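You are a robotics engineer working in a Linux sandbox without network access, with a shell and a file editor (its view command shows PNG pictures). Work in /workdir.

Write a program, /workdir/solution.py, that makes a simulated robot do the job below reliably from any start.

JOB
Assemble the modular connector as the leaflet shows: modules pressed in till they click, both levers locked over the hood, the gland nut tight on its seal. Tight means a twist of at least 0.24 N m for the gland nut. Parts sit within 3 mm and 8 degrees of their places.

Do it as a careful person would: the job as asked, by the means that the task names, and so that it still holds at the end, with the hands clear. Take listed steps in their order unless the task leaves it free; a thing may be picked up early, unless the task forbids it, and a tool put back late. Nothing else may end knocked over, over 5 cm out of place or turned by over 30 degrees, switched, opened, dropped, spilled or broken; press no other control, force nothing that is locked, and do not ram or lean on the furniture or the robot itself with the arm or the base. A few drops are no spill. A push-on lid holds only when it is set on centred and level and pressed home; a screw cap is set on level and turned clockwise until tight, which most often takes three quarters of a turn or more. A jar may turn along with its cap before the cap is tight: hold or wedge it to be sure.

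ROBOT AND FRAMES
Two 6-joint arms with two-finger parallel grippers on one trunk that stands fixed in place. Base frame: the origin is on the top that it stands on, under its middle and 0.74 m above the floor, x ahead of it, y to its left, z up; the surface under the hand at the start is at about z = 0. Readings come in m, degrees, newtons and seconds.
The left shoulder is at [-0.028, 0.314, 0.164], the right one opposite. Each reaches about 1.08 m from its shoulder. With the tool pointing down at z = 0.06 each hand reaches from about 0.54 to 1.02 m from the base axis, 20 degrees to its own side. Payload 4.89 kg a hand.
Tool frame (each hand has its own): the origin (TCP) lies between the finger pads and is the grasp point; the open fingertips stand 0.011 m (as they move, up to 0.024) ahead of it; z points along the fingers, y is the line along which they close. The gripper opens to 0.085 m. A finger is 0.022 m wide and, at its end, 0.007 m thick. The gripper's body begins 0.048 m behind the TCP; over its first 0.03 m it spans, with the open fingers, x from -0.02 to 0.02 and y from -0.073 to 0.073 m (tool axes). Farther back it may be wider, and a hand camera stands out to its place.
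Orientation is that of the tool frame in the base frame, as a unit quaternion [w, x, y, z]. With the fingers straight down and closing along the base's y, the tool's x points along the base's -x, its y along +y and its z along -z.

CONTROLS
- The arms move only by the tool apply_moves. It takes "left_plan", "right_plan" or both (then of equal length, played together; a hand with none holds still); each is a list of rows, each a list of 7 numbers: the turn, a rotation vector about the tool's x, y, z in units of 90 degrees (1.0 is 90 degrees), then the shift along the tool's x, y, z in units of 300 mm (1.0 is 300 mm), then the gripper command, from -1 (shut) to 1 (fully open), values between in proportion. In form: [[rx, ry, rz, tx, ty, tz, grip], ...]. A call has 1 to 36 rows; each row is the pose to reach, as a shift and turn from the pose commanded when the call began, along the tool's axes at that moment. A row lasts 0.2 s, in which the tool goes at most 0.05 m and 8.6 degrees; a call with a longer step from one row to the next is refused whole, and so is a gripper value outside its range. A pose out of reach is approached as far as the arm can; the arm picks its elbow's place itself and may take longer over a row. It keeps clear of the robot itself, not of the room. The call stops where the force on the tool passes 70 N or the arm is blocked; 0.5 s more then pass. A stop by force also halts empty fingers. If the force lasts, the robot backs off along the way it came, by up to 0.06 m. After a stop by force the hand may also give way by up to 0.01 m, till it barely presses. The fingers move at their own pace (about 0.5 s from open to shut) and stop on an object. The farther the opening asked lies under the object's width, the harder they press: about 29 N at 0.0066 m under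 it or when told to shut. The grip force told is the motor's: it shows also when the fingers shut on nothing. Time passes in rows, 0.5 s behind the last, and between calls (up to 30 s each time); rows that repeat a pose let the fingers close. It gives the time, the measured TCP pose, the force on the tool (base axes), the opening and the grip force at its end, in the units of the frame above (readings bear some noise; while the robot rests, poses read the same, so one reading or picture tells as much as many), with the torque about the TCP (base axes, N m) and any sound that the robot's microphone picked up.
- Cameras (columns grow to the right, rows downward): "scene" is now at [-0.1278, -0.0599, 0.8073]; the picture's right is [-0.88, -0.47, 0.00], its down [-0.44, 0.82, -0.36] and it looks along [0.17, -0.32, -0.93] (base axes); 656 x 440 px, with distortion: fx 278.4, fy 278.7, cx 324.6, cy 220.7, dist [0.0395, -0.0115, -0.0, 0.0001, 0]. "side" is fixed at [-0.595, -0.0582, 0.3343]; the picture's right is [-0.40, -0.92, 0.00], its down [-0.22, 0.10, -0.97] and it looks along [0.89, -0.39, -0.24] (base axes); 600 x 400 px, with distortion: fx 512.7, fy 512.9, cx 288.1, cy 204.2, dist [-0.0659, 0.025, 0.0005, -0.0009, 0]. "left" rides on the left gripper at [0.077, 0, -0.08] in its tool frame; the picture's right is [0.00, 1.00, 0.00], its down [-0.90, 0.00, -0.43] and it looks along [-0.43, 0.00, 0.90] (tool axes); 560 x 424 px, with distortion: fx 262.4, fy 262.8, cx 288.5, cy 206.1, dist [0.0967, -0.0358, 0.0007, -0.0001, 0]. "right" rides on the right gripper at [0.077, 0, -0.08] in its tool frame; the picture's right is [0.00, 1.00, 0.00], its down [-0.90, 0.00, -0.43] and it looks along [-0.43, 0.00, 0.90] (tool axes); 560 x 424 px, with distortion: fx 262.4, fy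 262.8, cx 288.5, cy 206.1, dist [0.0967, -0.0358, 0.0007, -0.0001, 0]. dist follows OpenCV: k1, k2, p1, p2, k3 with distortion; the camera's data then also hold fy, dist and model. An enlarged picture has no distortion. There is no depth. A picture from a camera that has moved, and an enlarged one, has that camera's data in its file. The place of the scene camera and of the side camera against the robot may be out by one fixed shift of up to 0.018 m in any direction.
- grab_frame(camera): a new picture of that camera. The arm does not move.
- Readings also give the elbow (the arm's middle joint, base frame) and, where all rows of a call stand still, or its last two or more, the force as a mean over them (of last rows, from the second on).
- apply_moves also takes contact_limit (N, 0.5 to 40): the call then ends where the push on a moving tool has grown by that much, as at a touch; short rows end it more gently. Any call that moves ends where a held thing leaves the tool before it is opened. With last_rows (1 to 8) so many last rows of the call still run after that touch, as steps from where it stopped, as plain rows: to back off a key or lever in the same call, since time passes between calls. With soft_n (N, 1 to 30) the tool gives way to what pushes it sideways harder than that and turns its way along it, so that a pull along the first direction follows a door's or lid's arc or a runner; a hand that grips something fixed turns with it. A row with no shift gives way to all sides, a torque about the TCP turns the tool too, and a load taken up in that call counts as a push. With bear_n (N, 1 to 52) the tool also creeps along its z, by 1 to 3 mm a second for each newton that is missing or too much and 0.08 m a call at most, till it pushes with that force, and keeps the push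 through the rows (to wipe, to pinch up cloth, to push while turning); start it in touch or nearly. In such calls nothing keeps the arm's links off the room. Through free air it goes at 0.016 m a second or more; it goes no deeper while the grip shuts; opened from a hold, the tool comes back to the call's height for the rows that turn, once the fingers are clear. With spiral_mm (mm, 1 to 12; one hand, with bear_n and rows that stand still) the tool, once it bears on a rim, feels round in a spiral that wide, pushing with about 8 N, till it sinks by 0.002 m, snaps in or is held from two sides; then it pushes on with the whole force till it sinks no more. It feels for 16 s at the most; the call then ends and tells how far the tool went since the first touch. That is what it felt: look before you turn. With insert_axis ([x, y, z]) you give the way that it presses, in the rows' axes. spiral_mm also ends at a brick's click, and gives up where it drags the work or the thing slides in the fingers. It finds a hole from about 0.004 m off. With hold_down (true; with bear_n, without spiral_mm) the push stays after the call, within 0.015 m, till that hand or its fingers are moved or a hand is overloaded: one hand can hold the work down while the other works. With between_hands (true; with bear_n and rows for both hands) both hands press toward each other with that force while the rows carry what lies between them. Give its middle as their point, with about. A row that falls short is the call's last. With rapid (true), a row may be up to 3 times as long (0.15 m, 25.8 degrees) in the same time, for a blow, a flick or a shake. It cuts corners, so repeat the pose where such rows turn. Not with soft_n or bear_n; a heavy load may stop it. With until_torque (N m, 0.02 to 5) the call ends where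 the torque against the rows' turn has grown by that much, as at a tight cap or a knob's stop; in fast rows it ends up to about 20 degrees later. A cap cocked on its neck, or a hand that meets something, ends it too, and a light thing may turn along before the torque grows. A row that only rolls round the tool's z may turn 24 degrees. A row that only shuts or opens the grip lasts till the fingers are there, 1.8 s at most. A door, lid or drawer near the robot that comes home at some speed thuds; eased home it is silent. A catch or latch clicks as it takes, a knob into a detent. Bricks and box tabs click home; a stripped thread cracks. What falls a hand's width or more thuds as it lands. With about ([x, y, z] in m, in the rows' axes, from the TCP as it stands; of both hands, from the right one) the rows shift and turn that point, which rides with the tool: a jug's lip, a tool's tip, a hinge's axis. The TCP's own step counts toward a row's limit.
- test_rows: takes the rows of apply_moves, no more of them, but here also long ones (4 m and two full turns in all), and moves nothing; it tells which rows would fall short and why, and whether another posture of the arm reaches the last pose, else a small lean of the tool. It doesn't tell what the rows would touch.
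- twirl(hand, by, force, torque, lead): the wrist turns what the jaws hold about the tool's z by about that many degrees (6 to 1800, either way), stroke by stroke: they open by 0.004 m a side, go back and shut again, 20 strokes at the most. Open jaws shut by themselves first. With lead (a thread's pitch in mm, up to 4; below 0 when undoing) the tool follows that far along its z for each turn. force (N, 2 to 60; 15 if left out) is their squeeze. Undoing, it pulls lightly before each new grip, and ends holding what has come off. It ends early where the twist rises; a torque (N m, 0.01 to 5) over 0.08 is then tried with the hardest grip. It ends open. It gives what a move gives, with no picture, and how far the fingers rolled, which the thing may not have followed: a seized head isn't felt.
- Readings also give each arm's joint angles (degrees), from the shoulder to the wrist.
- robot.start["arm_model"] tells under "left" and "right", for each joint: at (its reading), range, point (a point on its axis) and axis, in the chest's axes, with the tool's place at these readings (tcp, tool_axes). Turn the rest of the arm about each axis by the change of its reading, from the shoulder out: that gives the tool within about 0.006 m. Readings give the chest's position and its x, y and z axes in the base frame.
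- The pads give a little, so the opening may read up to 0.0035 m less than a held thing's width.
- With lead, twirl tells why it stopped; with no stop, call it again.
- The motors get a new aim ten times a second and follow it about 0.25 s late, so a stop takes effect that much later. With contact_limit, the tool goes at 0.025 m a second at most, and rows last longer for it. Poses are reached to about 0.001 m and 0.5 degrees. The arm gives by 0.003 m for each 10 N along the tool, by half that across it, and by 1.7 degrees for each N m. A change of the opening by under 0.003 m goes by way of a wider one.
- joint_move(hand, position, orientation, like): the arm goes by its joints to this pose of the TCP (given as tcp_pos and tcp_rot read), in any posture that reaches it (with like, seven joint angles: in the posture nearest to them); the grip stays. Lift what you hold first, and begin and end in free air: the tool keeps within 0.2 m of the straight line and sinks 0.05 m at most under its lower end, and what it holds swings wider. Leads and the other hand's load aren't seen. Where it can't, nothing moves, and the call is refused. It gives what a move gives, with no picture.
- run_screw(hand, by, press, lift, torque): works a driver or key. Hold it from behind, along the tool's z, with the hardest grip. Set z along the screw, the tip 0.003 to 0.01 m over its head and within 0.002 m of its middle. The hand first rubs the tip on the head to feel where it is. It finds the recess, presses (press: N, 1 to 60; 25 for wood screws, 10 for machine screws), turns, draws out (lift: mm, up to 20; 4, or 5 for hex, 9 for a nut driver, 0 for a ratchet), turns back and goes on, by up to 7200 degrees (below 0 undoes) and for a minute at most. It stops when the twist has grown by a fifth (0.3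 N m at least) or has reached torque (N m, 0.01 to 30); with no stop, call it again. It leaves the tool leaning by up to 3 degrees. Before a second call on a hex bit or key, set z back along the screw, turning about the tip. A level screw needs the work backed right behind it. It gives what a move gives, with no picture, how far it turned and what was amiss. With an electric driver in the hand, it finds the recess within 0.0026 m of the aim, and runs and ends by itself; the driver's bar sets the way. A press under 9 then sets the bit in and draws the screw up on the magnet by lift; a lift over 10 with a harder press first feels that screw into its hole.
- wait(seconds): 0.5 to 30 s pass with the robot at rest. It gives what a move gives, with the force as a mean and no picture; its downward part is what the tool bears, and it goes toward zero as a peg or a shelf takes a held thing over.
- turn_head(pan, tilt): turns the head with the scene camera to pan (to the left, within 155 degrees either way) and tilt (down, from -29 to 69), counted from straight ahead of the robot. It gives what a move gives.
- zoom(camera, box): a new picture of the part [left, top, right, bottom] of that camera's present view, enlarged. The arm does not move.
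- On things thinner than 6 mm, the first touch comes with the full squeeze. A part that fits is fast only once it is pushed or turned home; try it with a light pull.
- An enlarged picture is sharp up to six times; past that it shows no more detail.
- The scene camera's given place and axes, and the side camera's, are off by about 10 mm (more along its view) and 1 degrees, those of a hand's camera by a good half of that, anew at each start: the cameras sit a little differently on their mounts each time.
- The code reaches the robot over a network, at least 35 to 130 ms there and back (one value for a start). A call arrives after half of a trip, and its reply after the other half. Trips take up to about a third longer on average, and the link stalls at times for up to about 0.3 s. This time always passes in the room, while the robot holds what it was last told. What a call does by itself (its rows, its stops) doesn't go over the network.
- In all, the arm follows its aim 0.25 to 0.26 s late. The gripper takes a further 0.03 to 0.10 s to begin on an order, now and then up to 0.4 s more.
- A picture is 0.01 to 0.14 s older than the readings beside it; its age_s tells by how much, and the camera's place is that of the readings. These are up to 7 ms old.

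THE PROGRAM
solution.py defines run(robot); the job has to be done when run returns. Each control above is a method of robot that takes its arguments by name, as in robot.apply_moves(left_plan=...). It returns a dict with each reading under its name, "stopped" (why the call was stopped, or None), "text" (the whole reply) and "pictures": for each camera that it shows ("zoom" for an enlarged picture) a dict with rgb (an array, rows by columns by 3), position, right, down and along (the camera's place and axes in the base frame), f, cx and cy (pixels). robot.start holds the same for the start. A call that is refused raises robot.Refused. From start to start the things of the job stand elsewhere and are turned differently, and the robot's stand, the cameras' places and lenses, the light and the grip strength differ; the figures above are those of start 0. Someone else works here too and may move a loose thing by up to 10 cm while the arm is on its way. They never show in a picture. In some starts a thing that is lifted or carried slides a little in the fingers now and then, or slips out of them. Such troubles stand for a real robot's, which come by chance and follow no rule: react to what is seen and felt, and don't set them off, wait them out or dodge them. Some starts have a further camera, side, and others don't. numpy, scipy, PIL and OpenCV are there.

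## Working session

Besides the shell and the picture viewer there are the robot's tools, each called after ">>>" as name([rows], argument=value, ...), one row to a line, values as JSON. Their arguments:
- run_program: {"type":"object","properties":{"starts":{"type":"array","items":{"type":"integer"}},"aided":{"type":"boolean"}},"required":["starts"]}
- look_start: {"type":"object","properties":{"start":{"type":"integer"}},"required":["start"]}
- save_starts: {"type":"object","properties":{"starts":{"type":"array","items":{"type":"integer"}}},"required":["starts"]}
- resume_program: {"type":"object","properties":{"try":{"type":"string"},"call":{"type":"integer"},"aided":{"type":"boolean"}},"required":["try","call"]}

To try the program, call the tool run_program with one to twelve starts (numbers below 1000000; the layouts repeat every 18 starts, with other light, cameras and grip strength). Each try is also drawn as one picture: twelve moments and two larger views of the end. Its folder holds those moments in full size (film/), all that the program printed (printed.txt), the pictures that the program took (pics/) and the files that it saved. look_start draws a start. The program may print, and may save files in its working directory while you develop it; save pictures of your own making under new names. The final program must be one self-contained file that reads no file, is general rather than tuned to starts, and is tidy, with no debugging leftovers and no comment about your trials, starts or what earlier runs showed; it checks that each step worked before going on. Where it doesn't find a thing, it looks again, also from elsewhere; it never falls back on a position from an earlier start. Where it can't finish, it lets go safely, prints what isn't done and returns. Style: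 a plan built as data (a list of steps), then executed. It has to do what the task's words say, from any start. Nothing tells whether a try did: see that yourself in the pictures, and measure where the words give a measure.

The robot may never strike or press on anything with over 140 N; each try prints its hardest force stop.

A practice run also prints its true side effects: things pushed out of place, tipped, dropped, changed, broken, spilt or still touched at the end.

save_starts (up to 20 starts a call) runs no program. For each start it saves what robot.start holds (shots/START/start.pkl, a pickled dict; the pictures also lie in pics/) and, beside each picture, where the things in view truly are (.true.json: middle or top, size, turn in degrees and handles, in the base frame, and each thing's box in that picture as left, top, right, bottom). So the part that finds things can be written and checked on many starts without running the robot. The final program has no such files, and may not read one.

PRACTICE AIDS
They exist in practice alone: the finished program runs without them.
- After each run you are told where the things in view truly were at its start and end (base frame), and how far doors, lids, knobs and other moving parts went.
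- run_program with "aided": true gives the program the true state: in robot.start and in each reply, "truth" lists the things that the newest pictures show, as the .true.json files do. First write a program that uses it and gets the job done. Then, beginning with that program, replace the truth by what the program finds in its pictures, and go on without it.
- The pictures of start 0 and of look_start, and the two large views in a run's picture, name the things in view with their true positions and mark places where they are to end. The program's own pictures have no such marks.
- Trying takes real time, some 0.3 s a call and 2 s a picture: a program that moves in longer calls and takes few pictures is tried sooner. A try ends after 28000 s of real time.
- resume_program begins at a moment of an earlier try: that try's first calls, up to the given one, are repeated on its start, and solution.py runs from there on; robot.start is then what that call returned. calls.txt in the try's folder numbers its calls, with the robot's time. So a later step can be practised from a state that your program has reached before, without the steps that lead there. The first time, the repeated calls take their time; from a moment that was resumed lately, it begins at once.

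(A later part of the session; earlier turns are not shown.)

```bash
cd /workdir && cat src/40_vision.py src/50_looking.py
```

```text
# ---------------------------------------------------------------- pictures, and fitting shapes to them

HAND_MOUNT = shift(0.077, 0, -0.08) @ turn(Y, -25.466) @ turn(Z, 90)
ON_TABLE = np.array([30, 30, 0, 0, 0, 30])      # how far a fit may move a pose, as in nudge
NEAR_TABLE = np.array([30, 30, 20, 1, 1, 30])
IN_FINGERS = np.array([2, 0.1, 0.5, 0.1, 1, 0.1])
ANYHOW = np.array([30, 30, 30, 30, 30, 30])


def ramp(values, low, high):
    return np.clip((values - low) / (high - low), 0, 1)


def pixels_of(image, places):
    """The image's nearest pixel at each place."""
    columns = np.rint(places[..., 0]).clip(0, image.shape[1] - 1).astype(int)
    return image[np.rint(places[..., 1]).clip(0, image.shape[0] - 1).astype(int), columns]


class Camera:
    def __init__(self, name, picture):
        self.name, self.f = name, picture["f"]
        self.centre, self.size = np.array([picture["cx"], picture["cy"]]), np.array(picture["rgb"].shape[1::-1])
        self.error, self.calibrated = np.zeros(6), False     # the nudge by which it sits off its nominal pose
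        self.spread = np.repeat([12, 1] if name == "scene" else [6, 1], 3)
        self.table_hue = np.array([-0.29, 0.22], np.float32)

    def box(self, point, zoom):
        """The part of the picture to enlarge so as to see a point, given in the camera's frame."""
        half = self.size / 2 / zoom
        middle = np.clip(self.centre + self.f * point[:2] / point[2], half, self.size - half)
        return np.r_[middle - half, middle + half].round(1).tolist()


class View:
    """A picture without distortion, and where it was taken from."""

    def __init__(self, camera, picture, robot_outlines):
        self.camera, self.robot_outlines = camera, robot_outlines
        axes = np.c_[picture["right"], picture["down"], picture["along"]]
        self.nominal_pose = shift(*picture["position"]) @ turn(rotvec(axes))
        self.rgb, self.f, self.centre = picture["rgb"], picture["f"], np.array([picture["cx"], picture["cy"]]) - 0.5
        smooth = cv2.GaussianBlur(self.rgb.astype(np.float32), (0, 0), 0.9)
        self.light = smooth.max(2)
        self.slope = self.strongest_slope(16 * np.sqrt(smooth))
        self.tints = self.colour_maps(np.log(smooth + 8))
        self.cover = np.full(self.light.shape, 9, np.float32)     # the depth of what is known to be in the way
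        self.taken = np.zeros(self.light.shape, np.uint8)         # where other things account for a colour

    @staticmethod
    def strongest_slope(image):
        slopes = np.stack([cv2.Scharr(image, -1, 1, 0), cv2.Scharr(image, -1, 0, 1)], -1) / 32
        return np.take_along_axis(slopes, (slopes ** 2).sum(-1).argmax(2)[..., None, None], 2)[:, :, 0]

    def colour_maps(self, logs):
        """How well each pixel has each colour; the table's blue serves as the white balance."""
        hues = logs[..., [0, 2]] - logs[..., [1]]
        for spread in (0.18, 0.1, 0.06):
            table = hues[::4, ::4][norm(hues[::4, ::4] - self.camera.table_hue) < spread]
            if len(table) > self.light.size / 100:
                self.camera.table_hue = np.median(table, 0).clip([-0.42, 0.12], [-0.17, 0.36]).astype(np.float32)
        red, blue = np.moveaxis(hues - self.camera.table_hue, -1, 0)
        warmth, purple = red - blue, red + blue
        span = float(self.camera.table_hue[1] - self.camera.table_hue[0])
        tints = {"blue": ramp(blue, 0.06, 0.14),
                 "green": ramp(purple, -0.3, -0.6) * ramp(red, 0.15, 0.0),
                 "red": ramp(purple, 0.3, 0.6) * ramp(red, 0.4, 0.6),
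                 "orange": ramp(blue, -0.42, -0.58) * ramp(red, 0.5, 0.62),
                 "yellow": ramp(blue, -0.55, -0.8) * ramp(red, 0.68, 0.56) * ramp(red, 0.1, 0.2),
                 "table": ramp(np.hypot(red, blue), 0.16, 0.1)}
        vivid = np.maximum(ramp(abs(purple), 0.25, 0.4), ramp(warmth - span, 0.4, 0.6))
        return dict(tints, grey=ramp(warmth / span, 0.2, 0.5) * (1 - vivid))

    @property
    def pose(self):
        return self.nominal_pose @ nudge(self.camera.error)

    def project(self, points):
        """Pixel places of points in the camera's frame."""
        return points[..., :2] / np.maximum(points[..., 2:], 0.01) * self.f + self.centre

    def shows(self, points):
        places = self.project(points)
        inside = (places[..., 0] > 2) & (places[..., 0] < self.light.shape[1] - 3)
        inside &= (places[..., 1] > 2) & (places[..., 1] < self.light.shape[0] - 3)
        return inside & (pixels_of(self.cover, places) > points[..., 2])

    def paint(self, mask, outlines, margin, value=None):
        """Fill in the silhouettes of convex sets of points, with a value or else with their depth."""
        to_camera = inv(self.pose)
        for points in sorted((carry(to_camera, points) for points in outlines), key=lambda p: -p[:, 2].mean()):
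            ahead, behind = points[points[:, 2] > 0.03], points[points[:, 2] <= 0.03, None]
            cuts = behind + (ahead - behind) * (0.03 - behind[..., 2:]) / (ahead - behind)[..., 2:]
            if len(ahead):
                depth = float(ahead[:, 2].mean())
                hull = cv2.convexHull(self.project(np.vstack([ahead, *cuts])).round().astype(np.int32))
                cv2.fillConvexPoly(mask, hull, value or depth)
                cv2.polylines(mask, [hull], True, value or depth, int(2 * margin * self.f / depth) + 1)

    def share(self, points, colour, counted=True):
        """The share of the points in sight that have the colour, and the share that is in sight."""
        places = self.project(points)
        seen = self.shows(points) & counted & (pixels_of(self.taken, places) == 0)
        tint = pixels_of(self.tints[colour], places)
        total = np.broadcast_to(counted, seen.shape).sum(-1)
        return (tint * seen).sum(-1) / seen.sum(-1).clip(1), seen.sum(-1) / total.clip(1)


def colour_score(view, thing, poses, margin):
    """How well a patch of the thing's colour fills its silhouette, and no more, at each pose."""
    shape, seen_as = thing.shape, inv(view.pose) @ poses
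    score, in_sight = view.share(carry(seen_as, shape.core), thing.colour)
    if len(shape.label):
        score *= 0.7 + 0.3 * view.share(carry(seen_as, shape.label), "yellow")[0]
    score *= ramp(in_sight, 0.2, 0.6)
    hopeful, spill = score > 0.55, np.ones(len(poses))
    points, outward, on_outline, _ = shape.hull_edges.seen_from(inv(seen_as[hopeful])[:, None, :3, 3])
    around, in_sight = view.share(carry(seen_as[hopeful], points + margin * outward), thing.colour, on_outline)
    spill[hopeful] = 1 - (1 - around) * ramp(in_sight, 0, 0.6)
    return score - 0.6 * spill


@dataclass
class Match:
    """Points on a shape's edges, and the edges in a picture that go with them."""
    view: View
    points: np.ndarray
    places: np.ndarray
    normals: np.ndarray
    weights: np.ndarray
    misses: np.ndarray
    marked: np.ndarray


def match_edges(view, thing, pose, reach):
    """For each edge point in sight, the best edge in the picture within reach across it."""
    shape, seen_as = thing.shape, inv(view.pose) @ pose
    eye = inv(seen_as)[:3, 3]
    points, outward, on_outline, on_crease = shape.edges.seen_from(eye)
    kept = np.flatnonzero((on_outline | on_crease) & view.shows(carry(seen_as, points)))
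    for body in shape.solids + shape.clutter:
        kept = kept[~body.hides(points[kept], eye)]
    if len(kept) < 12:
        return None
    points = points[kept]
    places, ahead, outside = view.project(carry(seen_as, points + MM * np.stack(
        [0 * points, shape.edges.along[kept], outward[kept]])))
    normals = unit(ahead - places)[:, ::-1] * [1, -1]
    normals *= np.where((normals * (outside - places)).sum(1) < 0, -1, 1)[:, None]
    reach = max(reach * view.f / norm(eye - shape.centre), 2)
    steps = np.linspace(-reach, reach, 2 * int(reach * 1.5) + 3)
    lines = places[:, None] + normals[:, None] * steps[:, None]
    slopes = cv2.remap(view.slope, lines.astype(np.float32), None, cv2.INTER_CUBIC)
    across = abs((slopes * normals[:, None]).sum(-1))
    merit = ramp(across, 0.8, 2) * across / (across + 3) * ramp(across / (norm(slopes) + 1e-6), 0.8, 0.93)
    merit *= view.shows(np.dstack([(lines - view.centre) / view.f, np.ones(merit.shape)])
                        * carry(seen_as, points)[:, None, 2:])
    merit[:, 1:-1] *= (across[:, 1:-1] >= across[:, 2:]) & (across[:, 1:-1] > across[:, :-2])
    inner, outer = (pixels_of(view.tints[thing.colour], lines + side * normals[:, None]) for side in (-2.5, 2.5))
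    liking = merit * (1 + 1.5 * on_outline[kept, None] * (inner - outer).clip(0)) * np.exp(-(steps / reach) ** 2)
    rows, best = np.arange(len(kept)), liking[:, 1:-1].argmax(1) + 1
    before, peak, after = (across[rows, best + k] for k in (-1, 0, 1))
    between = (0.5 * (after - before) / np.maximum(2 * peak - before - after, 1e-6)).clip(-0.5, 0.5)
    misses = steps[best] + between * (steps[1] - steps[0])
    return Match(view, points, places + normals * misses[:, None], normals, merit[rows, best], misses,
                 shape.edges.marked[kept])


def fit(views, thing, pose, freedom, reach=0.004, axes=None, first_poses=None):
    """Move a pose until the thing's edges lie on those in the pictures.

    With a first pose for each view, the camera's mounting error is fitted along with it.
    """
    camera = views[0].camera
    frame = shift(*carry(pose, thing.shape.centre[None])[0]) if axes is None else axes
    spread = np.r_[freedom, camera.spread * bool(first_poses)]
    state, local = np.r_[np.zeros(6), camera.error], inv(frame) @ pose
    for k, reach in enumerate(np.geomspace(reach, MM, 5 + int(reach / 0.005))):
        poses = first_poses if first_poses and k == 0 else [pose] * len(views)
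        matches = [m for v, p in zip(views, poses) if (m := match_edges(v, thing, p, reach))]
        for _ in range(4 if first_poses else 2) if matches else ():
            probes = state + 0.01 * np.eye(13, 12, -1)
            misses = np.hstack([
                ((m.view.project(carry(inv(m.view.nominal_pose @ nudge(probes[:, 6:])) @ frame @ nudge(probes[:, :6])
                                       @ local, m.points)) - m.places) * m.normals).sum(-1) for m in matches])
            weights = np.concatenate([m.weights for m in matches])
            scale = max(0.5, 1.5 * np.median(np.r_[abs(misses[0])[weights > 0], 0]))
            weights = weights / (scale ** 2 + misses[0] ** 2)
            jacobian = (misses[1:] - misses[0]) / 0.01 * spread[:, None]
            pull = jacobian * weights @ misses[0] + state / np.where(spread > 0, spread, np.inf)
            state = state - spread * np.linalg.solve(jacobian * weights @ jacobian.T + np.eye(12), pull)
        pose, camera.error = frame @ nudge(state[:6]) @ local, state[6:]
    return pose


def edge_score(view, thing, pose, marks_only=False):
    """The share of the thing's edges in sight that the picture bears out."""
    match = match_edges(view, thing, pose, 0.001)
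    if match is None:
        return 0.0
    tolerance = max(1.2, 0.0006 * view.f / gap(view.pose, pose)[0])
    borne_out = (ramp(match.weights, 0, 0.25) * (abs(match.misses) < tolerance))[match.marked | (not marks_only)]
    return borne_out.sum() / max(len(borne_out), 8)


def quality(views, thing, pose):
    return np.mean([0.6 * edge_score(view, thing, pose) + 0.4 * colour_score(view, thing, pose[None], 0.003)[0].clip(0)
                    for view in views])


def places_around(middle, distance, step):
    """A grid of points on the table's level."""
    offsets = np.arange(-(distance // step), distance // step + 1) * step
    grid = np.stack(np.meshgrid(offsets, offsets, 0), -1).reshape(-1, 3)
    return middle * (X + Y) + grid[norm(grid) <= distance]


def poses_near(thing, distance):
    """The thing's pose, shifted about on the table."""
    return shift(*places_around(0 * X, distance, thing.shape.step).T) @ thing.pose


def resting_poses(view, thing, places, heights=(0,)):
    """All the ways in which a thing can rest at those of the places where the view shows its colour."""
    shape, poses = thing.shape, []
    for rest, height in itertools.product(shape.rests, heights):
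        rest = shift(z=height) @ shape.laid(rest @ shift(*-shape.centre))
        probes = places[:, None] + carry(rest, shape.core).mean(0) + shape.radius * ring(280, 0, sides=4)
        spots = places[view.share(carry(inv(view.pose), probes), thing.colour)[0] > 0.4]
        span = 360 / (tilt_of(shape.twins) < 1).sum() if abs(rest[2, 2]) > 0.99 else 360
        yaws = np.linspace(0, span, int(np.ceil(np.radians(span) * shape.radius / shape.step / 1.5)), endpoint=False)
        poses.append((shift(*spots.T)[:, None] @ turn(Z, yaws) @ rest).reshape(-1, 4, 4))
    poses = np.concatenate(poses)
    facing_the_robot = (poses[:, :2, 1] * poses[:, :2, 3]).sum(1) > 0
    return poses[facing_the_robot] if shape is LEAFLET else poses


def likeliest(views, thing, poses, freedom=ON_TABLE, count=8):
    """Fit the most promising of many rough poses. Returns the best fit's quality and pose."""
    shape, fits = thing.shape, [(0.0, None)]
    scores = np.concatenate([np.mean([colour_score(view, thing, batch, shape.step) for view in views], 0)
                             for batch in np.array_split(poses, len(poses) // 500 + 1)])
    poses = poses[np.argsort(-scores)[:(scores > 0.15).sum()]]
    while len(poses) and len(fits) <= count:
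        pose = fit(views, thing, poses[0], freedom, 1.3 * shape.step)
        fits.append((quality(views, thing, pose), pose))
        alike = np.min([abs(poses - poses[0] @ twin)[:, :3, :3].max((1, 2)) for twin in shape.twins], 0) < 0.35
        poses = poses[~alike | (norm((poses - poses[0])[:, :3, 3]) > 2.5 * shape.step)]
    return max(fits, key=lambda found: found[0])


# ---------------------------------------------------------------- looking for things

POLE = solid(ring(19, 100), ring(19, 700) - 0.122 * X)     # the mast as far up as the head's camera sees it


def robot_outlines(cell):
    """The robot as convex sets of points."""
    outlines = [body.corners for body in MAST[:2] + [POLE]]
    for arm in cell.arms:
        outlines.append(np.vstack([ring(77, 0), ring(62, 230)]) + arm.chain.base * [1, 1, 0])
        for centres, radii in arm.chain.links(arm.stance):
            outlines += [centre + 1.2 * radius * BEVELS for centre, radius in zip(centres, radii)]
        for side in arm.pose @ HALF_TURNS @ shift(0, arm.width / 2, fingertip(arm.width)):
            outlines += [carry(side, slab(-11, 11, 0, 7.5, 0, -37.5)),
                         carry(side, np.vstack([slab(-11, 11, 7, 14, -20), slab(-19, 19, 2, 31, -42, -65)]))]
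    return outlines


def mask_for(cell, view, thing):
    """Keep the robot and the other things out of what the view is asked about this thing."""
    margin = 0.0012 if view.camera.calibrated and view.camera is not cell.camera else 0.003
    others = [(other, body.corners) for other in cell.things.values() if other is not thing and other.pose is not None
              for body in other.solids()]
    view.cover[:], view.taken[:] = 9, 0
    view.paint(view.cover, view.robot_outlines + [points for _, points in others if np.ptp(points[:, 2]) > 0.012], margin)
    view.paint(view.cover, [carry(arm.pose @ inv(arm.hold), arm.load.shape.corners)
                            for arm in cell.arms if arm.load not in (None, thing)], margin)
    view.paint(view.taken, [points for other, points in others if other.colour == thing.colour], margin, 1)
    return view


def hand_view(cell, arm, middle, radius):
    """A picture from the hand's camera, enlarged to hold a ball of that radius."""
    point = carry(inv(arm.pose @ HAND_MOUNT @ nudge(arm.camera.error)), middle[None])[0]
    zoom = np.clip(arm.camera.size[1] / 2 / (arm.camera.f * radius / point[2]), 1, 5)
    picture = cell.robot.zoom(camera=arm.name, box=arm.camera.box(point, zoom))["pictures"]["zoom"]
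    return View(arm.camera, picture, robot_outlines(cell))


def scene_view(cell):
    """The whole bench from the head's camera, pieced together from enlarged pictures."""
    cell.call("turn_head", pan=0, tilt=69)
    camera, zoom = cell.camera, 2.6
    low, high = camera.centre - camera.f * np.array([0.92, 0.52]), camera.centre + camera.f * np.array([0.92, 0.7])
    low, high = np.maximum(low, 0), np.minimum(high, camera.size)
    tile = camera.size * ((high - low) / camera.size).max() * 0.52
    f, centre, size = camera.f * zoom, (camera.centre - low - 5) * zoom, ((high - low - 10) * zoom).astype(int)
    total, weight = 0, 1e-6
    for corner in itertools.product(*zip(low, high - tile)):
        picture = cell.robot.zoom(camera="scene", box=np.r_[corner, corner + tile].round(1).tolist())["pictures"]["zoom"]
        scale = f / picture["f"]
        warp = np.c_[scale * np.eye(2), centre - 0.5 - scale * np.array([picture["cx"] - 0.5, picture["cy"] - 0.5])]
        fade = np.outer(*(np.bartlett(n + 2)[1:-1] for n in picture["rgb"].shape[:2]))
        total = total + cv2.warpAffine(picture["rgb"] * fade[..., None], warp, tuple(size))
        weight = weight + cv2.warpAffine(fade, warp, tuple(size))[..., None]
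    return View(camera, dict(picture, rgb=total / weight, f=f, cx=centre[0], cy=centre[1]), robot_outlines(cell))


def viewpoints(cell, arm, middle, radius, ignore, earlier, slant, side):
    """Tool poses from which the camera has a clear sight of a place, the best first."""
    nearest = 0.17 + 0.6 * radius
    yaws, leans, backs = (grid.ravel() for grid in np.meshgrid(np.arange(0, 360, 20), [3, 25, 45], [0, 0.07, 0.18]))
    eyes = shift(*middle) @ turn(Z, yaws) @ turn(X, 180 - leans) @ shift(z=-nearest - backs)
    tools = eyes @ inv(HAND_MOUNT)
    stances = arm.chain.stance(tools)
    usable = arm.room(stances, OPEN, travelling=True) > LEEWAY
    eyes, tools, stances = eyes[usable], tools[usable], stances[usable]
    if not len(tools):
        return tools
    shares = np.linspace(0.1, 0.9, 12)
    cone = middle + shares[:, None] * (eyes[:, None, :3, 3] - middle), min(radius, 0.03) * (1 - shares)
    sight = np.min([clearance(cell.solids(ignore) + MAST, *cone), spacing(*cone, *joined(arm.chain.links(stances)[:4])),
                    spacing(*cone, *joined(arm.other.chain.links(arm.other.stance)))], 0)
    costs = arm.effort(tools) + abs(leans[usable] - slant) / 20 + 3 * backs[usable] + 150 * (0.003 - sight).clip(0)
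    costs += 6 * eyes[:, :3, 2] @ side
    for view in earlier:
        costs += 1.5 * ramp(gap(view.pose, eyes)[1], 100, 0) + ramp(eyes[:, :3, 2] @ view.pose[:3, 2], 0.8, 1)
    return tools[np.argsort(costs)]


def look_at(cell, arm, middle, radius, ignore=(), earlier=(), slant=25, side=0 * X):
    """Take a picture of a place, unlike the earlier ones or from a given side; None if the arm can't get there."""
    arm.other.park()
    for tool in viewpoints(cell, arm, middle, radius, ignore, earlier, slant, side)[:6]:
        if arm.can_follow(tool[None], OPEN):
            arm.opening = OPEN
            arm.travel(tool)
            return hand_view(cell, arm, middle, radius)
    return None
```

```bash
cd /workdir && cat src/55_finding.py src/60_handling.py
```

```text
# ---------------------------------------------------------------- finding things

MEASURED, SIGHTED, GUESSED = 0.001, 0.004, 0.012     # degrees of doubt about a pose


def calibrate_scene_camera(cell, view):
    """Find how the head's camera really sits from the round feet of the mast and the arms."""
    bases = [shift(*arm.chain.base[:2]) for arm in cell.arms]
    feet = Thing("feet", Shape(
        solids=[solid(ring(48, 0, 78))] + [solid(ring(75.7, 0, 1, sides=36)).at(base) for base in bases],
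        clutter=[MAST[1], POLE] + [solid(ring(66, 20, 200)).at(base) for base in bases]), "grey")
    guesses = [fit([view], feet, pose, NEAR_TABLE, 0.02) for pose in shift(*places_around(0 * X, 0.045, 0.02).T)]
    first_pose = max(guesses, key=lambda pose: edge_score(view, feet, pose))
    fit([view], feet, shift(), np.zeros(6), first_poses=[first_pose])
    view.camera.calibrated = edge_score(view, feet, shift()) > 0.6
    view.camera.error *= view.camera.calibrated


def calibrate_hand_camera(cell, arm):
    """Find how a hand's camera really sits, and with it the housing's pose, from several sides."""
    housing, tried, views, first_poses = cell.housing, [], [], []
    for slant in (25, 3, 45, 25, 25, 3, 45):
        view = len(views) < 4 and look_at(cell, arm, housing.centre, 0.13, [housing], tried, slant)
        if view:
            tried.append(mask_for(cell, view, housing))
            score, pose = likeliest([view], housing, poses_near(housing, 0.03), NEAR_TABLE, count=2)
            if score > 0.65:
                views.append(view)
                first_poses.append(pose)
    if len(views) >= 3:
        pose = fit(views, housing, housing.pose, ON_TABLE, 0.003, first_poses=first_poses)
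        arm.camera.calibrated = min(edge_score(view, housing, pose) for view in views) > 0.5
    if not arm.camera.calibrated:
        arm.camera.error = np.zeros(6)
        raise Setback(f"the {arm.name} camera's views of the housing do not agree")
    cell.note(housing, pose, MEASURED)


def find_table(view):
    """The part of the table top that the view shows."""
    places = places_around(0 * X, 1.0, 0.005)
    bare, in_sight = view.share(carry(inv(view.pose), places[:, None] + ring(8, 0, sides=6)), "table")
    outline = places[bare * in_sight > 0.95]
    outline = outline[ConvexHull(outline[:, :2]).vertices]
    return solid(outline - Z, outline + Z)


def table_places(cell, step, margin=0.0):
    places = places_around(0 * X, 1.0, step)
    return places[cell.table.distance(places) < -margin]


def sight_things(cell, view):
    """Search a view for the things that are missing; the clearest finds are taken first."""
    for least in (0.72, 0.55):
        for thing in cell.missing:
            places = table_places(cell, thing.shape.step)
            score, pose = likeliest([mask_for(cell, view, thing)], thing, resting_poses(view, thing, places))
            if score > (least if thing.colour == "grey" and thing.shape.grips else 0.45):
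                cell.note(thing, pose, SIGHTED if score > 0.72 and view.camera.calibrated else GUESSED)


def look_elsewhere(cell, unseen):
    """Send a hand's camera to the likeliest of the unseen places. Returns its view and the places left."""
    while len(unseen):
        near = norm(unseen[:, None] - unseen) < 0.08
        worth = near.sum(1) * np.exp(-norm(unseen - cell.heart) / 0.15)
        middle, unseen = unseen[worth.argmax()], unseen[norm(unseen - unseen[worth.argmax()]) > 0.04]
        for arm in sorted(cell.arms, key=lambda arm: abs(norm(arm.chain.base - middle) - 0.55)):
            if view := look_at(cell, arm, middle, 0.15):
                return view, unseen
    return None, unseen


def survey(cell, _=None):
    """Find everything afresh: with the head's camera, then with the hands' where that one cannot see."""
    for arm in cell.arms:
        if cell.things["leaflet"].pose is None and arm.pose[2, 3] < 0.33:
            arm.glide(shift(z=0.34 - arm.pose[2, 3]) @ arm.aim)
    for arm in sorted(cell.arms, key=lambda arm: arm.stance[0]):
        arm.park()
    view = scene_view(cell)
    if not cell.camera.calibrated:
        calibrate_scene_camera(cell, view)
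    for thing in cell.things.values():
        thing.pose = None
    cell.table = find_table(mask_for(cell, view, cell.housing))
    unseen = table_places(cell, 0.02) + 0.01 * Z
    while view:
        sight_things(cell, view)
        if cell.things["leaflet"].pose is None:
            break
        unseen = unseen[~mask_for(cell, view, cell.housing).shows(carry(inv(view.pose), unseen[:, None] + ring(20, 0))).all(1)]
        unseen = unseen[clearance(cell.solids() + cell.feet, unseen[:, None]) > 0.005]
        if cell.housing.pose is not None:
            for arm in sorted(cell.arms, key=lambda arm: norm(arm.chain.base - cell.heart)):
                if not arm.camera.calibrated:
                    calibrate_hand_camera(cell, arm)
            for thing in cell.things.values():
                if thing.pose is not None and thing.shape.grips and thing.doubt == GUESSED:
                    inspect(cell, thing)
        if not cell.missing:
            return
        view, unseen = look_elsewhere(cell, unseen)
    raise Setback("not found: " + ", ".join(thing.name for thing in cell.missing))


def measure(cell, views, part):
    """The quality and pose of the best fit of a part near its known place: resting, or else leaning."""
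    places = places_around(part.centre, 0.025, part.shape.step)
    raised = clearance(cell.solids([part]), np.r_[part.centre[:2], 0.004][None]) < 0.01
    poses = resting_poses(views[0], part, places, (0, 0.009, 0.018) if raised else (0,))
    poses = np.concatenate([poses, part.pose[None]])
    score, pose = likeliest(views, part, poses[:-1])
    if len(views) > 1:
        free_score, free_pose = likeliest(views, part, poses, ANYHOW)
        if free_score > score + 0.05:
            return free_score, free_pose
    return score, pose


def end_patterns(views, pose):
    """How strongly contacts show on a module's top and on its foot; NaN for an end that is not in sight."""
    face = np.stack(np.meshgrid(np.arange(-3, 4), np.arange(-11, 12), 0), -1)[:, :, 0] * MM
    patterns = np.full(2, np.nan)
    for (k, end), view in itertools.product(enumerate([pose @ shift(z=0.042), pose @ DOWN]), views):
        points = carry(inv(view.pose) @ end, face)
        light = np.where(view.shows(points), pixels_of(view.light, view.project(points)), np.nan)
        if unit((inv(end) @ view.pose)[:3, 3])[2] > 0.4 and np.isnan(light).mean() < 0.4:
            ripple = np.nanpercentile(abs(light[4:] - 2 * light[2:-2] + light[:-4]), 80)
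            patterns[k] = np.fmax(patterns[k], ripple / (np.nanmean(light) + 10))
    return patterns


def inspect(cell, part):
    """Measure a part's pose from close by; its pose becomes None if it is not there."""
    takers = [take.arm for take in direct_takes(cell, part, part.pose)[:1]]
    arms = sorted(cell.arms, key=lambda arm: (arm not in takers, arm is not cell.working_arm))
    views, score, ends_known = [], 0, part.shape is not MODULE
    for sign in (1, -1, 1, -1):
        lying = abs(part.pose[2, 2]) < 0.7
        side = sign * part.pose[:3, 2] * lying
        view = next(filter(None, (look_at(cell, arm, part.centre, part.shape.radius + 0.03, [part], views,
                                          45 if lying else 25, side) for arm in arms)), None)
        if view is None:
            break
        views.append(mask_for(cell, view, part))
        score, pose = measure(cell, views, part)
        if score < 0.35:
            break
        part.pose = pose @ END_FOR_END if part.shape is MODULE and pose[:3, 2] @ part.pose[:3, 2] < -0.5 else pose
        if score > (0.62 if len(views) > 1 else 0.8) and (len(views) > 1 or tilt_of(pose) < 1):
            if ends_known := part.shape is not MODULE or not np.isnan(end_patterns(views, part.pose)).all():
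                break
    if score < 0.55 or not ends_known:
        part.pose = None
    elif part.shape is MODULE and np.nan_to_num(end_patterns(views, part.pose), nan=0.15).argmax():
        part.pose = part.pose @ END_FOR_END
    part.doubt = MEASURED


def glance(cell, arm, middle):
    """A last look before the hand goes down, to see that everything in sight is still in its place."""
    view = hand_view(cell, arm, middle, 0.12)
    for thing in cell.things.values():
        if thing.pose is not None:
            core = carry(inv(view.pose) @ thing.pose, thing.shape.core)
            bare, in_sight = mask_for(cell, view, thing).share(core, "table")
            if bare > 0.5 and in_sight > 0.4:
                raise Setback(f"the {thing.name} is no longer in its place")
    return view


def confirm(cell, arm, thing):
    """Bring the pose of the thing under the hand up to date."""
    view = glance(cell, arm, thing.centre)
    pose = fit([mask_for(cell, view, thing)], thing, thing.pose, ON_TABLE / 10, 0.005)
    before, after = edge_score(view, thing, thing.pose), edge_score(view, thing, pose)
    if max(before, after) < 0.45:
        raise Setback(f"the {thing.name} is not where it was")
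    if after > before + 0.05:
        cell.note(thing, pose, MEASURED)


def check_load(cell, arm):
    """Measure how the held part sits between the fingers; False if it is not near where it should be."""
    part = arm.load
    expected = arm.pose @ inv(arm.hold)
    middle = carry(expected, part.shape.centre[None])[0]
    view = mask_for(cell, hand_view(cell, arm, middle, part.shape.radius + 0.015), part)
    pads = arm.pose @ shift(z=fingertip(arm.width) - 0.006)
    slides = nudge([[x, 0, z, 0, lean, 0] for x, z, lean in itertools.product((0, -4, 4), (0, 4), (0, -12, 12))])
    poses = [fit([view], part, pads @ slide @ inv(pads) @ expected, IN_FINGERS, 0.003, pads) for slide in slides]
    scores = [edge_score(view, part, pose) - 10 * gap(pose, expected)[0] for pose in poses]
    if max(scores) > 0.45:
        arm.hold = inv(poses[np.argmax(scores)]) @ arm.pose
    return max(scores) > 0.45


# ---------------------------------------------------------------- taking and moving parts

@dataclass
class Take:
    """One way to pick up a part."""
    cost: float
    arm: Arm
    grip: Grip
    twin: np.ndarray
    hold: np.ndarray
    opening: float
    room: float
    goal: np.ndarray = None     # where the part goes: its seat, or its pose on the table

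    def tool(self, part_pose):
        return part_pose @ self.twin @ self.hold


def crowding(room):
    return np.clip(1 - room / 0.025, 0, 1)


def takes(arm, part, pose, grip, holds):
    """The ways in which the arm can get these holds of a part at that pose."""
    twins = part.shape.twins
    tools = (pose @ twins)[:, None] @ holds
    tilts = 180 - tilt_of(tools)
    pairs = np.argwhere((tilts < 66) & (abs(tools[..., 2, 1]) < abs(tools[..., 2, 1]).min() + 0.15))
    tools, tilts = tools[tuple(pairs.T)], tilts[tuple(pairs.T)]
    found = []
    for margin, cost in ((0.024, 0), (0.011, 0.6)) if len(pairs) else ():
        room = arm.room_for(tools, grip.width + margin, [part])
        costs = cost + crowding(room) + (tilts / 60) ** 2 + arm.effort(tools)
        found += [Take(costs[k], arm, grip, twins[i], holds[j], grip.width + margin, room[k])
                  for k, (i, j) in enumerate(pairs) if room[k] > 0]
    return found


def direct_takes(cell, part, pose):
    """The ways to bring a part from that pose straight to its seat, the best first."""
    grip = part.shape.grips[0]
    flips = HALF_TURNS if len(part.seats) == 1 else HALF_TURNS[:1]
    found = []
    for arm, hold in itertools.product(cell.arms, shift(x=part.aside) @ flips @ grip.hold()):
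        tools = cell.housing.pose @ part.seats @ hold
        room = arm.room_for(tools, grip.width + 0.016, cell.assembly + [part])
        room[arm.chain.stance(tools)[:, 1] < 0.28] = -1
        if room.max() > 0:
            for take in takes(arm, part, pose, grip, hold[None]):
                take.cost += 2 * crowding(room.max())
                take.goal, take.room = part.seats[room.argmax()], min(take.room, room.max() + 0.012)
                found.append(take)
    return sorted(found, key=lambda take: take.cost)


def leaning_takes(cell, part, pose, most_lean=180):
    """The best way to pick up a part for each arm, grip and lean about the line between the fingers."""
    found = []
    body = LINK_SPHERES[4]
    for (rank, grip), lean in itertools.product(enumerate(part.shape.grips), range(-most_lean, most_lean + 1, 10)):
        holds = grip.hold(lean, grip.depth + np.array([5, 2.5, 0, -2, -4, -7]) * MM)
        pads = slab(-9, 9, 0, 0, 0, -5) + fingertip(grip.width) * Z
        bite = -clearance(part.shape.solids, carry(holds, np.vstack([pads, pads * Z])))
        holds = holds[(bite > 0.004) & (clearance(part.shape.solids, carry(holds, body[:, :3]), body[:, 3]) > 0.005)]
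        for arm in cell.arms if len(holds) else ():
            options = takes(arm, part, pose, grip, holds)
            for take in options:
                take.cost += 0.3 * rank + 100 * gap(take.hold, holds[0])[0]
            found += sorted(options, key=lambda take: take.cost)[:1]
    return found


def free_spots(cell, part):
    """Clear places on the table, the handiest first."""
    spots = table_places(cell, 0.015, margin=0.08) + 0.005 * Z
    feet = [foot.at(shift(), 0.035) for foot in cell.feet]
    room = clearance(cell.solids([part]) + feet, spots[:, None], norm(part.shape.corners[:, :2]).max())
    costs = 0.5 * norm(spots - cell.housing.centre) + norm(spots - 0.25 * X) - 8 * room
    chosen = []
    for k in np.argsort(costs):
        if room[k] > 0.015 and len(chosen) < 12 and all(norm(spots[k] - spot) > 0.05 for spot in chosen):
            chosen.append(spots[k])
    return [shift(x, y) for x, y, _ in chosen]


def moving_take(cell, part, ways):
    """One of the ways to hold a part, with a place where it can then be fitted from, or be stood up from."""
    options = []
    for take, tumble in itertools.product(ways, (0, 90, -90)):
        rest = part.shape.laid(turn(take.hold[:3, 1], tumble))
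        tilt = 180 - tilt_of(rest @ take.hold)
        if tilt < 66:
            options.append((take.cost + (tilt / 60) ** 2 + abs(tumble) / 30, tumble, rest, take))
    spots = free_spots(cell, part)

    def places(take, rest):
        for spot in spots:
            goals = spot @ turn(Z, np.arange(0, 360, 20)) @ rest
            room = take.arm.room_for(goals @ take.hold, take.opening, [part])
            yield from goals[[k for k in np.argsort(crowding(room) + take.arm.effort(goals @ take.hold))[:3]
                              if room[k] > 0.008]]

    def handy(goal, tumble):
        onward = leaning_takes(cell, part, goal, 50) if tumble else direct_takes(cell, part, goal)
        return any(take.room > 0.012 for take in onward)

    for _, tumble, rest, take in sorted(options, key=lambda option: option[0]):
        if take.arm.load or agreed(take.arm, take.tool(part.pose), take.opening):
            for take.goal in places(take, rest):
                if handy(take.goal, tumble) and agreed(take.arm, take.goal @ take.hold, take.opening):
                    return take
    raise Setback(f"there is no way to move the {part.name}")


def agreed(arm, tool, opening):
    arm.other.park()
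    return arm.can_follow(way_in(tool), opening)


def choose_take(cell, part):
    """The best way to go on with a part, and whether it leads straight to the seat."""
    for take in direct_takes(cell, part, part.pose)[:12]:
        if (agreed(take.arm, take.tool(part.pose), take.opening)
                and agreed(take.arm, cell.housing.pose @ take.goal @ take.hold, take.grip.width + 0.016)):
            return take, True
    return moving_take(cell, part, leaning_takes(cell, part, part.pose)), False


def pick(cell, part, take):
    arm = take.arm
    arm.opening = take.opening
    arm.travel(way_in(take.tool(part.pose))[0])
    confirm(cell, arm, part)
    way = way_in(take.tool(part.pose))
    arm.glide(way[1])
    if arm.glide(way[3], way[4], contact_limit=6):
        raise Setback(f"the fingers met something on the way to the {part.name}")
    arm.set_opening(0)
    if not -0.005 < arm.width - take.grip.width < 0.002:
        arm.set_opening(take.opening)
        raise Setback(f"the fingers did not close squarely on the {part.name}")
    arm.load, arm.hold, part.pose = part, take.hold, None
    arm.rise()


def set_down(cell, part, take):
    arm = take.arm
    arm.travel(way_in(take.goal @ arm.hold)[0])
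    glance(cell, arm, take.goal[:3, 3])
    check_load(cell, arm)
    way = way_in(take.goal @ arm.hold)
    arm.glide(way[3], shift(z=-0.003) @ way[4], contact_limit=3)
    pose = arm.pose @ inv(arm.hold)
    if gap(pose, take.goal)[0] > 0.012:
        raise Setback(f"the {part.name} met something above the table")
    arm.release(take.opening - take.grip.width)
    cell.note(part, part.shape.laid(pose), SIGHTED)
    arm.rise()


def bring_in_reach(cell, part):
    """Move and stand up a part until it can go straight to its seat; returns that way to take it."""
    for _ in range(5):
        inspect(cell, part)
        if part.pose is None:
            raise Setback(f"the {part.name} is not where it was")
        take, direct = choose_take(cell, part)
        if direct:
            return take
        pick(cell, part, take)
        set_down(cell, part, take)
    raise Setback(f"the {part.name} could not be brought within reach")


def fetch(cell, part):
    """Bring a part over its seat. Returns the arm that holds it and the seat's pose."""
    take = bring_in_reach(cell, part)
    arm = take.arm
    pick(cell, part, take)
    arm.travel(way_in(cell.housing.pose @ take.goal @ arm.hold)[0])
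    confirm(cell, arm, cell.housing)
    if not check_load(cell, arm):
        raise Setback(f"the {part.name} has slid in the fingers")
    return arm, cell.housing.pose @ take.goal
```

```bash
cd /workdir && cat src/70_steps.py src/90_run.py dev/dev.py dev/full.py
```

```text
# ---------------------------------------------------------------- the steps of the job

def height_over(arm, seat):
    """How far the held part stands above its seat."""
    return (inv(seat) @ arm.pose @ inv(arm.hold))[2, 3]


def leave_fitted(cell, arm, part, seat):
    arm.release()
    part.fitted = inv(cell.housing.pose) @ seat
    cell.note(part, seat, MEASURED)


def go_over(cell, tools, opening):
    """Have a hand above one of these poses, given in the housing's frame. Returns the arm and that pose."""
    arm = cell.working_arm
    distances, angles = gap(arm.pose, cell.housing.pose @ tools)
    if distances.min() < 0.03:
        return arm, cell.housing.pose @ tools[angles.argmin()]
    options = [(room, arm, tool) for arm in cell.arms
               for room, tool in zip(arm.room_for(cell.housing.pose @ tools, opening, cell.assembly), tools)]
    for room, arm, tool in sorted(options, key=lambda option: -option[0]):
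        if room > 0 and agreed(arm, cell.housing.pose @ tool, opening):
            arm.opening = opening
            arm.travel(way_in(cell.housing.pose @ tool)[0])
            confirm(cell, arm, cell.housing)
            return arm, cell.housing.pose @ tool
    raise Setback("the connector cannot be reached")


def prepare(cell, name):
    part = cell.things[name]
    if tilt_of(part.pose) > 30 or not direct_takes(cell, part, part.pose):
        bring_in_reach(cell, part)


def insert_module(cell, part):
    arm, seat = fetch(cell, part)
    tool = seat @ arm.hold
    arm.glide(shift(z=0.048) @ tool)
    if arm.glide(shift(z=0.025) @ tool, contact_limit=6):
        raise Setback(f"the {part.name} met something above its slot")
    arm.bear(25, 14)
    if height_over(arm, seat) > 0.017:
        raise Setback(f"the {part.name} did not enter its slot")
    leave_fitted(cell, arm, part, seat)
    arm.glide(shift(z=0.022) @ arm.aim)


def fit_module(cell, name):
    """Put a module into its slot and push on its top; its height then tells that it has clicked in."""
    part = cell.things[name]
    if part.fitted is None:
        insert_module(cell, part)
    arm, tool = go_over(cell, part.fitted @ shift(x=part.aside) @ HALF_TURNS @ Grip(0, 0, 0.042, 0).hold(), 0)
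    arm.set_opening(0)
    arm.glide(shift(z=0.002) @ tool, contact_limit=8)
    arm.bear(30, 12)
    proud = (arm.pose - tool)[2, 3]
    arm.rise()
    if proud < -0.004:
        part.fitted = None
    if abs(proud) > 0.002:
        raise Setback(f"the {name} has not clicked in")


def fit_hood(cell, name):
    part = cell.things[name]
    arm, seat = fetch(cell, part)
    tool = seat @ arm.hold
    arm.glide(shift(z=0.032) @ tool)
    arm.glide(tool, contact_limit=5)
    arm.bear(10, 4)
    if height_over(arm, seat) > 0.003:
        raise Setback("the hood did not go down on the housing")
    leave_fitted(cell, arm, part, seat)
    arm.rise()


def lever_stroke(roll):
    """Tool poses, in the housing's frame, in which shut fingers lift a lever's handle along its arc.

    The track, in mm, is that of the fingertips' inner edge. The tool leans outward so as to wedge
    under the handle, and may roll to one side to keep the arm clear.
    """
    track = [(84, 90), (84, 65), (84, 40), (82, 19), (78, 19), (76, 19.5)]
    for angle in np.arange(4, 51, 3):
        overlap, bearing = 7 - 0.06 * angle, np.radians(2.5 + angle)
        track.append((30.9 + 46 * np.cos(bearing) - 0.26 * overlap, 23.2 + 46 * np.sin(bearing) - 0.97 * overlap))
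    x, z = np.array(track + [(56, 56), (53, 56)]).T * MM
    lean = np.minimum(7.5 * np.arange(len(x)), 15)
    return shift(x, 0, z + 0.1 * MM * abs(roll)) @ turn(Y, lean) @ turn(X, roll) @ shift(0.011, 0, fingertip(0)) @ DOWN


def lock_lever(cell, side):
    options = []
    for arm, roll, flip in itertools.product(cell.arms, range(-30, 31, 10), HALF_TURNS):
        stroke = HALF_TURNS[side] @ lever_stroke(roll) @ flip
        room = arm.room_along(cell.housing.pose @ stroke, 0, cell.assembly)
        if room > 0:
            options.append((crowding(room) + abs(roll) / 30 + arm.effort(cell.housing.pose @ stroke[0]), arm, stroke))
    for _, arm, stroke in sorted(options, key=lambda option: option[0]):
        arm.other.park()
        if arm.can_follow(cell.housing.pose @ stroke[::3], 0):
            break
    else:
        raise Setback("a lever cannot be reached")
    arm.opening = 0
    arm.travel(cell.housing.pose @ stroke[0])
    confirm(cell, arm, cell.housing)
    stroke = cell.housing.pose @ stroke
    arm.glide(stroke[2])
    if arm.glide(stroke[3], contact_limit=6):
        raise Setback("the fingers met something beside the lever")
    stopped = arm.play(stroke[4:], contact_limit=7)
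    left = gap(arm.pose, stroke[-1])[0]
    arm.glide(stroke[1], stroke[0])
    if not stopped or not 0.002 < left < 0.007:
        raise Setback("the lever did not stop in its locked place")


def fit_seal(cell, name):
    part = cell.things[name]
    arm, seat = fetch(cell, part)
    tool = seat @ arm.hold
    arm.glide(shift(z=0.017) @ tool)
    arm.glide(shift(z=0.004) @ tool, contact_limit=3)
    if height_over(arm, seat) > 0.008:
        raise Setback("the seal did not enter the gland")
    leave_fitted(cell, arm, part, seat)
    arm.rise()


def free_turn(cell, arm, tool, sign):
    """How far the open hand can turn one way about its axis."""
    angles = np.arange(0, 340, 10)
    stances = arm.chain.stance(tool @ turn(Z, sign * angles))
    stances[:, 5] = np.unwrap(stances[:, 5], period=360)
    blocked = np.flatnonzero(arm.room(stances, 0.046, cell.assembly) < 0.008)
    return angles[max(blocked[0] - 1, 0)] if len(blocked) else angles[-1]


def start_nut(cell, part):
    arm, seat = fetch(cell, part)
    tool = seat @ arm.hold
    arm.glide(shift(z=0.02) @ tool)
    arm.glide(shift(z=0.002) @ tool, contact_limit=3)
    arm.bear(5, 6)
    if height_over(arm, seat) > 0.003:
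        raise Setback("the nut did not sink onto its thread")
    leave_fitted(cell, arm, part, seat)


def fit_nut(cell, name):
    part = cell.things[name]
    if part.fitted is None:
        start_nut(cell, part)
    arm, tool = go_over(cell, part.fitted @ NUT.twins @ NUT.grips[0].hold(), 0.046)
    back, forth = -free_turn(cell, arm, tool, -1), free_turn(cell, arm, tool, 1)
    angle, turned, stopped = 0, 0, None
    while turned < 1800 and not stopped:
        begin = angle - (angle - back) // 60 * 60
        level = shift(z=-0.0015 * min(turned / 360, 3)) @ tool
        arm.set_opening(0.046)
        arm.glide(level @ turn(Z, angle))
        arm.play(level @ turn(Z, angle + (begin - angle) * eased((angle - begin) / 8)))
        arm.set_opening(0)
        stopped = arm.play(level @ turn(Z, np.arange(begin, forth + 1, 5)), bear_n=5, until_torque=0.3)
        angle, turned = forth, turned + forth - begin
    twist = 0
    for _ in range(12):
        arm.play(arm.aim @ turn(Z, [1, 2, 3, 3, 3]))
        twist = arm.reading("moment")[2]
        if twist > 0.38:
            break
    arm.set_opening(0.046)
    arm.rise()
    if twist < 0.3:
        raise Setback("the nut did not become tight")


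def withdraw(cell, _=None):
    for arm in cell.arms:
        if arm.load is None and arm.opening < arm.width - 0.004:
            arm.release()
        arm.rise()


def empty_hands(cell, _=None):
    for arm in cell.arms:
        if part := arm.load:
            grip = min(part.shape.grips, key=lambda grip: abs(grip.width - arm.width))
            held = Take(0, arm, grip, shift(), arm.hold, grip.width + 0.02, 0)
            set_down(cell, part, moving_take(cell, part, [held]))


def stand_clear(cell, _=None):
    for arm in cell.arms:
        arm.park()


# ---------------------------------------------------------------- the plan and its execution

class Cell:
    """The robot and what is known about its surroundings."""

    def __init__(self, robot):
        self.robot, self.readings = robot, dict(robot.start)
        self.things = things_of_the_job()
        self.housing = self.things["housing"]
        self.arms = [Arm(self, "left"), Arm(self, "right")]
        self.camera = Camera("scene", self.readings["pictures"]["scene"])
        self.feet = [MAST[0]] + [solid(ring(76, 0, 200)).at(shift(*arm.chain.base[:2])) for arm in self.arms]
        self.table = None

    def call(self, control, **arguments):
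        reply = getattr(self.robot, control)(**arguments)
        self.readings.update(reply)
        return reply

    def note(self, thing, pose, doubt):
        thing.pose, thing.doubt = pose, doubt
        for part in self.assembly[1:] if thing is self.housing else ():
            part.pose = pose @ part.fitted

    @property
    def missing(self):
        return [thing for thing in self.things.values()
                if thing.pose is None and thing.fitted is None and all(arm.load is not thing for arm in self.arms)]

    @property
    def heart(self):
        """The middle of the place where the work lies."""
        return np.mean([thing.centre for thing in self.things.values() if thing.pose is not None], 0)

    @property
    def assembly(self):
        return [self.housing] + [thing for thing in self.things.values() if thing.fitted is not None]

    @property
    def working_arm(self):
        return min(self.arms, key=lambda arm: gap(arm.pose, self.housing.pose)[0])

    def solids(self, ignore=()):
        return [body for thing in self.things.values() if thing.pose is not None and thing not in ignore
                for body in thing.solids()]


MODULES = ["grey module", "orange module", "green module", "blue module"]

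# Each step: what it achieves, the action that achieves it, and the action's argument.
PLAN = [
    ("all things found", survey, None),
    *[(f"{name} upright and within reach", prepare, name) for name in MODULES + ["hood", "seal", "nut"]],
    *[(f"{name} clicked into its slot", fit_module, name) for name in MODULES],
    ("hood on the housing", fit_hood, "hood"),
    ("first lever locked", lock_lever, 0),
    ("second lever locked", lock_lever, 1),
    ("seal in the gland", fit_seal, "seal"),
    ("gland nut tight", fit_nut, "nut"),
    ("hands clear", stand_clear, None),
]
RECOVERY = [withdraw, survey, empty_hands]
SAFE_STOP = [withdraw, empty_hands, stand_clear]
ATTEMPTS = 6


def carry_out(cell, step):
    """Do one step, with a fresh look at everything after each setback. Returns whether it was achieved."""
    outcome, action, argument = step
    for attempt in range(ATTEMPTS):
        try:
            for remedy in RECOVERY if attempt else ():
                remedy(cell)
            if not (attempt and action in RECOVERY):
                action(cell, argument)
            print("done:", outcome)
            return True
        except (Setback, cell.robot.Refused) as trouble:
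            print("setback:", trouble)
    return False


def run(robot):
    cell = Cell(robot)
    left = list(itertools.dropwhile(lambda step: carry_out(cell, step), PLAN))
    for action in SAFE_STOP if left else ():
        try:
            action(cell)
        except (Setback, robot.Refused) as trouble:
            print("setback:", trouble)
    for outcome, _, _ in left:
        print("NOT DONE:", outcome)


import sys, pickle, time, traceback
sys.stdout = open('log.txt', 'w', buffering=1)
np.set_printoptions(suppress=True, precision=3, linewidth=170)
NAMES = {'connector housing':'housing','connector hood':'hood','gland seal':'seal','gland nut':'nut','grey power module':'grey module','orange signal module':'orange module','green data module':'green module','blue air module':'blue module','leaflet':'leaflet','module board':'board'}
class Spy:
    def __init__(s, r):
        s.r, s.start, s.Refused, s.truth, s.n, s.t0, s.last = r, r.start, r.Refused, {}, 0, time.time(), dict(r.start); s.note(r.start)
    def note(s, rep):
        for t in rep.get('truth') or []: s.truth[NAMES.get(t['name'], t['name'])] = t
    def __getattr__(s, k):
        def f(**a):
            rep = getattr(s.r, k)(**a); s.n += 1; s.note(rep); s.last.update(rep)
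            o = {k: v for k, v in a.items() if 'plan' not in k}
            if k == 'test_rows' and 'short' in rep['text']: print('   #', s.n, 'TEST', rep['text'][:200])
            if k == 'apply_moves' and (o or rep['stopped'] or rep.get('heard')):
                h = 'left' if 'left_plan' in a else 'right'
                print('   #', s.n, h[0], o, rep[h+'_tcp_pos'], 'F', rep[h+'_contact_force'], 'M', rep[h+'_moment'], 'w', rep[h+'_grip_width'], rep[h+'_finger_force'], (rep['stopped'] or '')[:45], rep.get('heard') or '')
            return rep
        return f
def true_pose(t):
    if t['tilt'] > 45: return shift(*t['centre']) @ turn(Z, t['yaw']) @ turn(Y, 90) @ shift(z=-0.021)
    return shift(*t['centre'][:2], t['foot_top_z'][0]) @ turn(Z, t['yaw'])
def dump(cell, v, tag):
    n = '%03d_%s' % (cell.robot.n, tag.replace(' module', '')); v.tag = n
    cv2.imwrite(n + '.png', np.rint(v.rgb[:, :, ::-1]).astype(np.uint8))
    pickle.dump(dict(cam=v.camera.name, nominal=v.nominal_pose, f=v.f, cx=v.centre[0]+.5, cy=v.centre[1]+.5, truth=dict(cell.robot.truth), error=v.camera.error, hue=v.camera.table_hue,
        things={n: (t.pose, t.doubt, t.fitted) for n, t in cell.things.items()}, loads=[(a.load and a.load.name, a.hold) for a in cell.arms],
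        read={k: x for k, x in cell.readings.items() if k not in ('pictures', 'text', 'truth')}), open(n + '.pkl', 'wb'))

ATTEMPTS = 4
def terr(cell, t, pose=None):
    k = cell.robot.truth.get(t.name); pose = t.pose if pose is None else pose
    if k is None or pose is None: return None
    return ((carry(pose, t.shape.centre[None])[0] - k['centre']) * 1e3).round(1), 'tilt', round(tilt_of(pose), 1), k['tilt'], 'yaw', round(yaw_of(pose), 1), k['yaw']
_hv, _sv, _in, _cf, _cl, _su, _pk, _sd, _run = hand_view, scene_view, inspect, confirm, check_load, survey, pick, set_down, run
def hand_view(cell, *a):
    v = _hv(cell, *a); f = sys._getframe(1)
    if f.f_code.co_name in ('look_at', 'glance'): f = f.f_back
    if f.f_code.co_name == '<genexpr>': f = f.f_back
    t = f.f_locals.get('part') or f.f_locals.get('thing') or f.f_locals.get('housing')
    dump(cell, v, f.f_code.co_name[:7].strip('_') + '_' + (t.name if t else '')); return v
def scene_view(cell):
    v = _sv(cell); dump(cell, v, 'scene'); return v
def inspect(cell, part):
    _in(cell, part); print('  inspect', cell.robot.n, part.name, terr(cell, part))
def confirm(cell, arm, t):
    old = t.pose; _cf(cell, arm, t); print('  confirm', cell.robot.n, t.name, ((t.pose - old)[:2, 3] * 1e3).round(1), terr(cell, t))
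def check_load(cell, arm):
    old = arm.hold; r = _cl(cell, arm); d = inv(arm.hold) @ old
    print('  load', cell.robot.n, arm.load.name, r, ((inv(arm.hold) - inv(old))[:3, 3] * 1e3).round(1), rotvec(d).round(1), 'w', arm.width, terr(cell, arm.load, arm.pose @ inv(arm.hold))); return r
def pick(cell, part, take):
    print('  pick', cell.robot.n, part.name, take.arm.name, 'tilt', round(180 - tilt_of(take.tool(part.pose))), 'room', round(take.room, 3), 'open', round(take.opening, 3)); _pk(cell, part, take)
def run(robot):
    spy = Spy(robot)
    try: _run(spy)
    except Exception: traceback.print_exc(file=sys.stdout)
    print('real', round(time.time() - spy.t0), 'cpu', round(time.process_time()))
    sys.__stdout__.write(''.join(l for l in open('log.txt') if l.startswith(('setback', 'NOT', 'real', 'Trace')))[:700])
```

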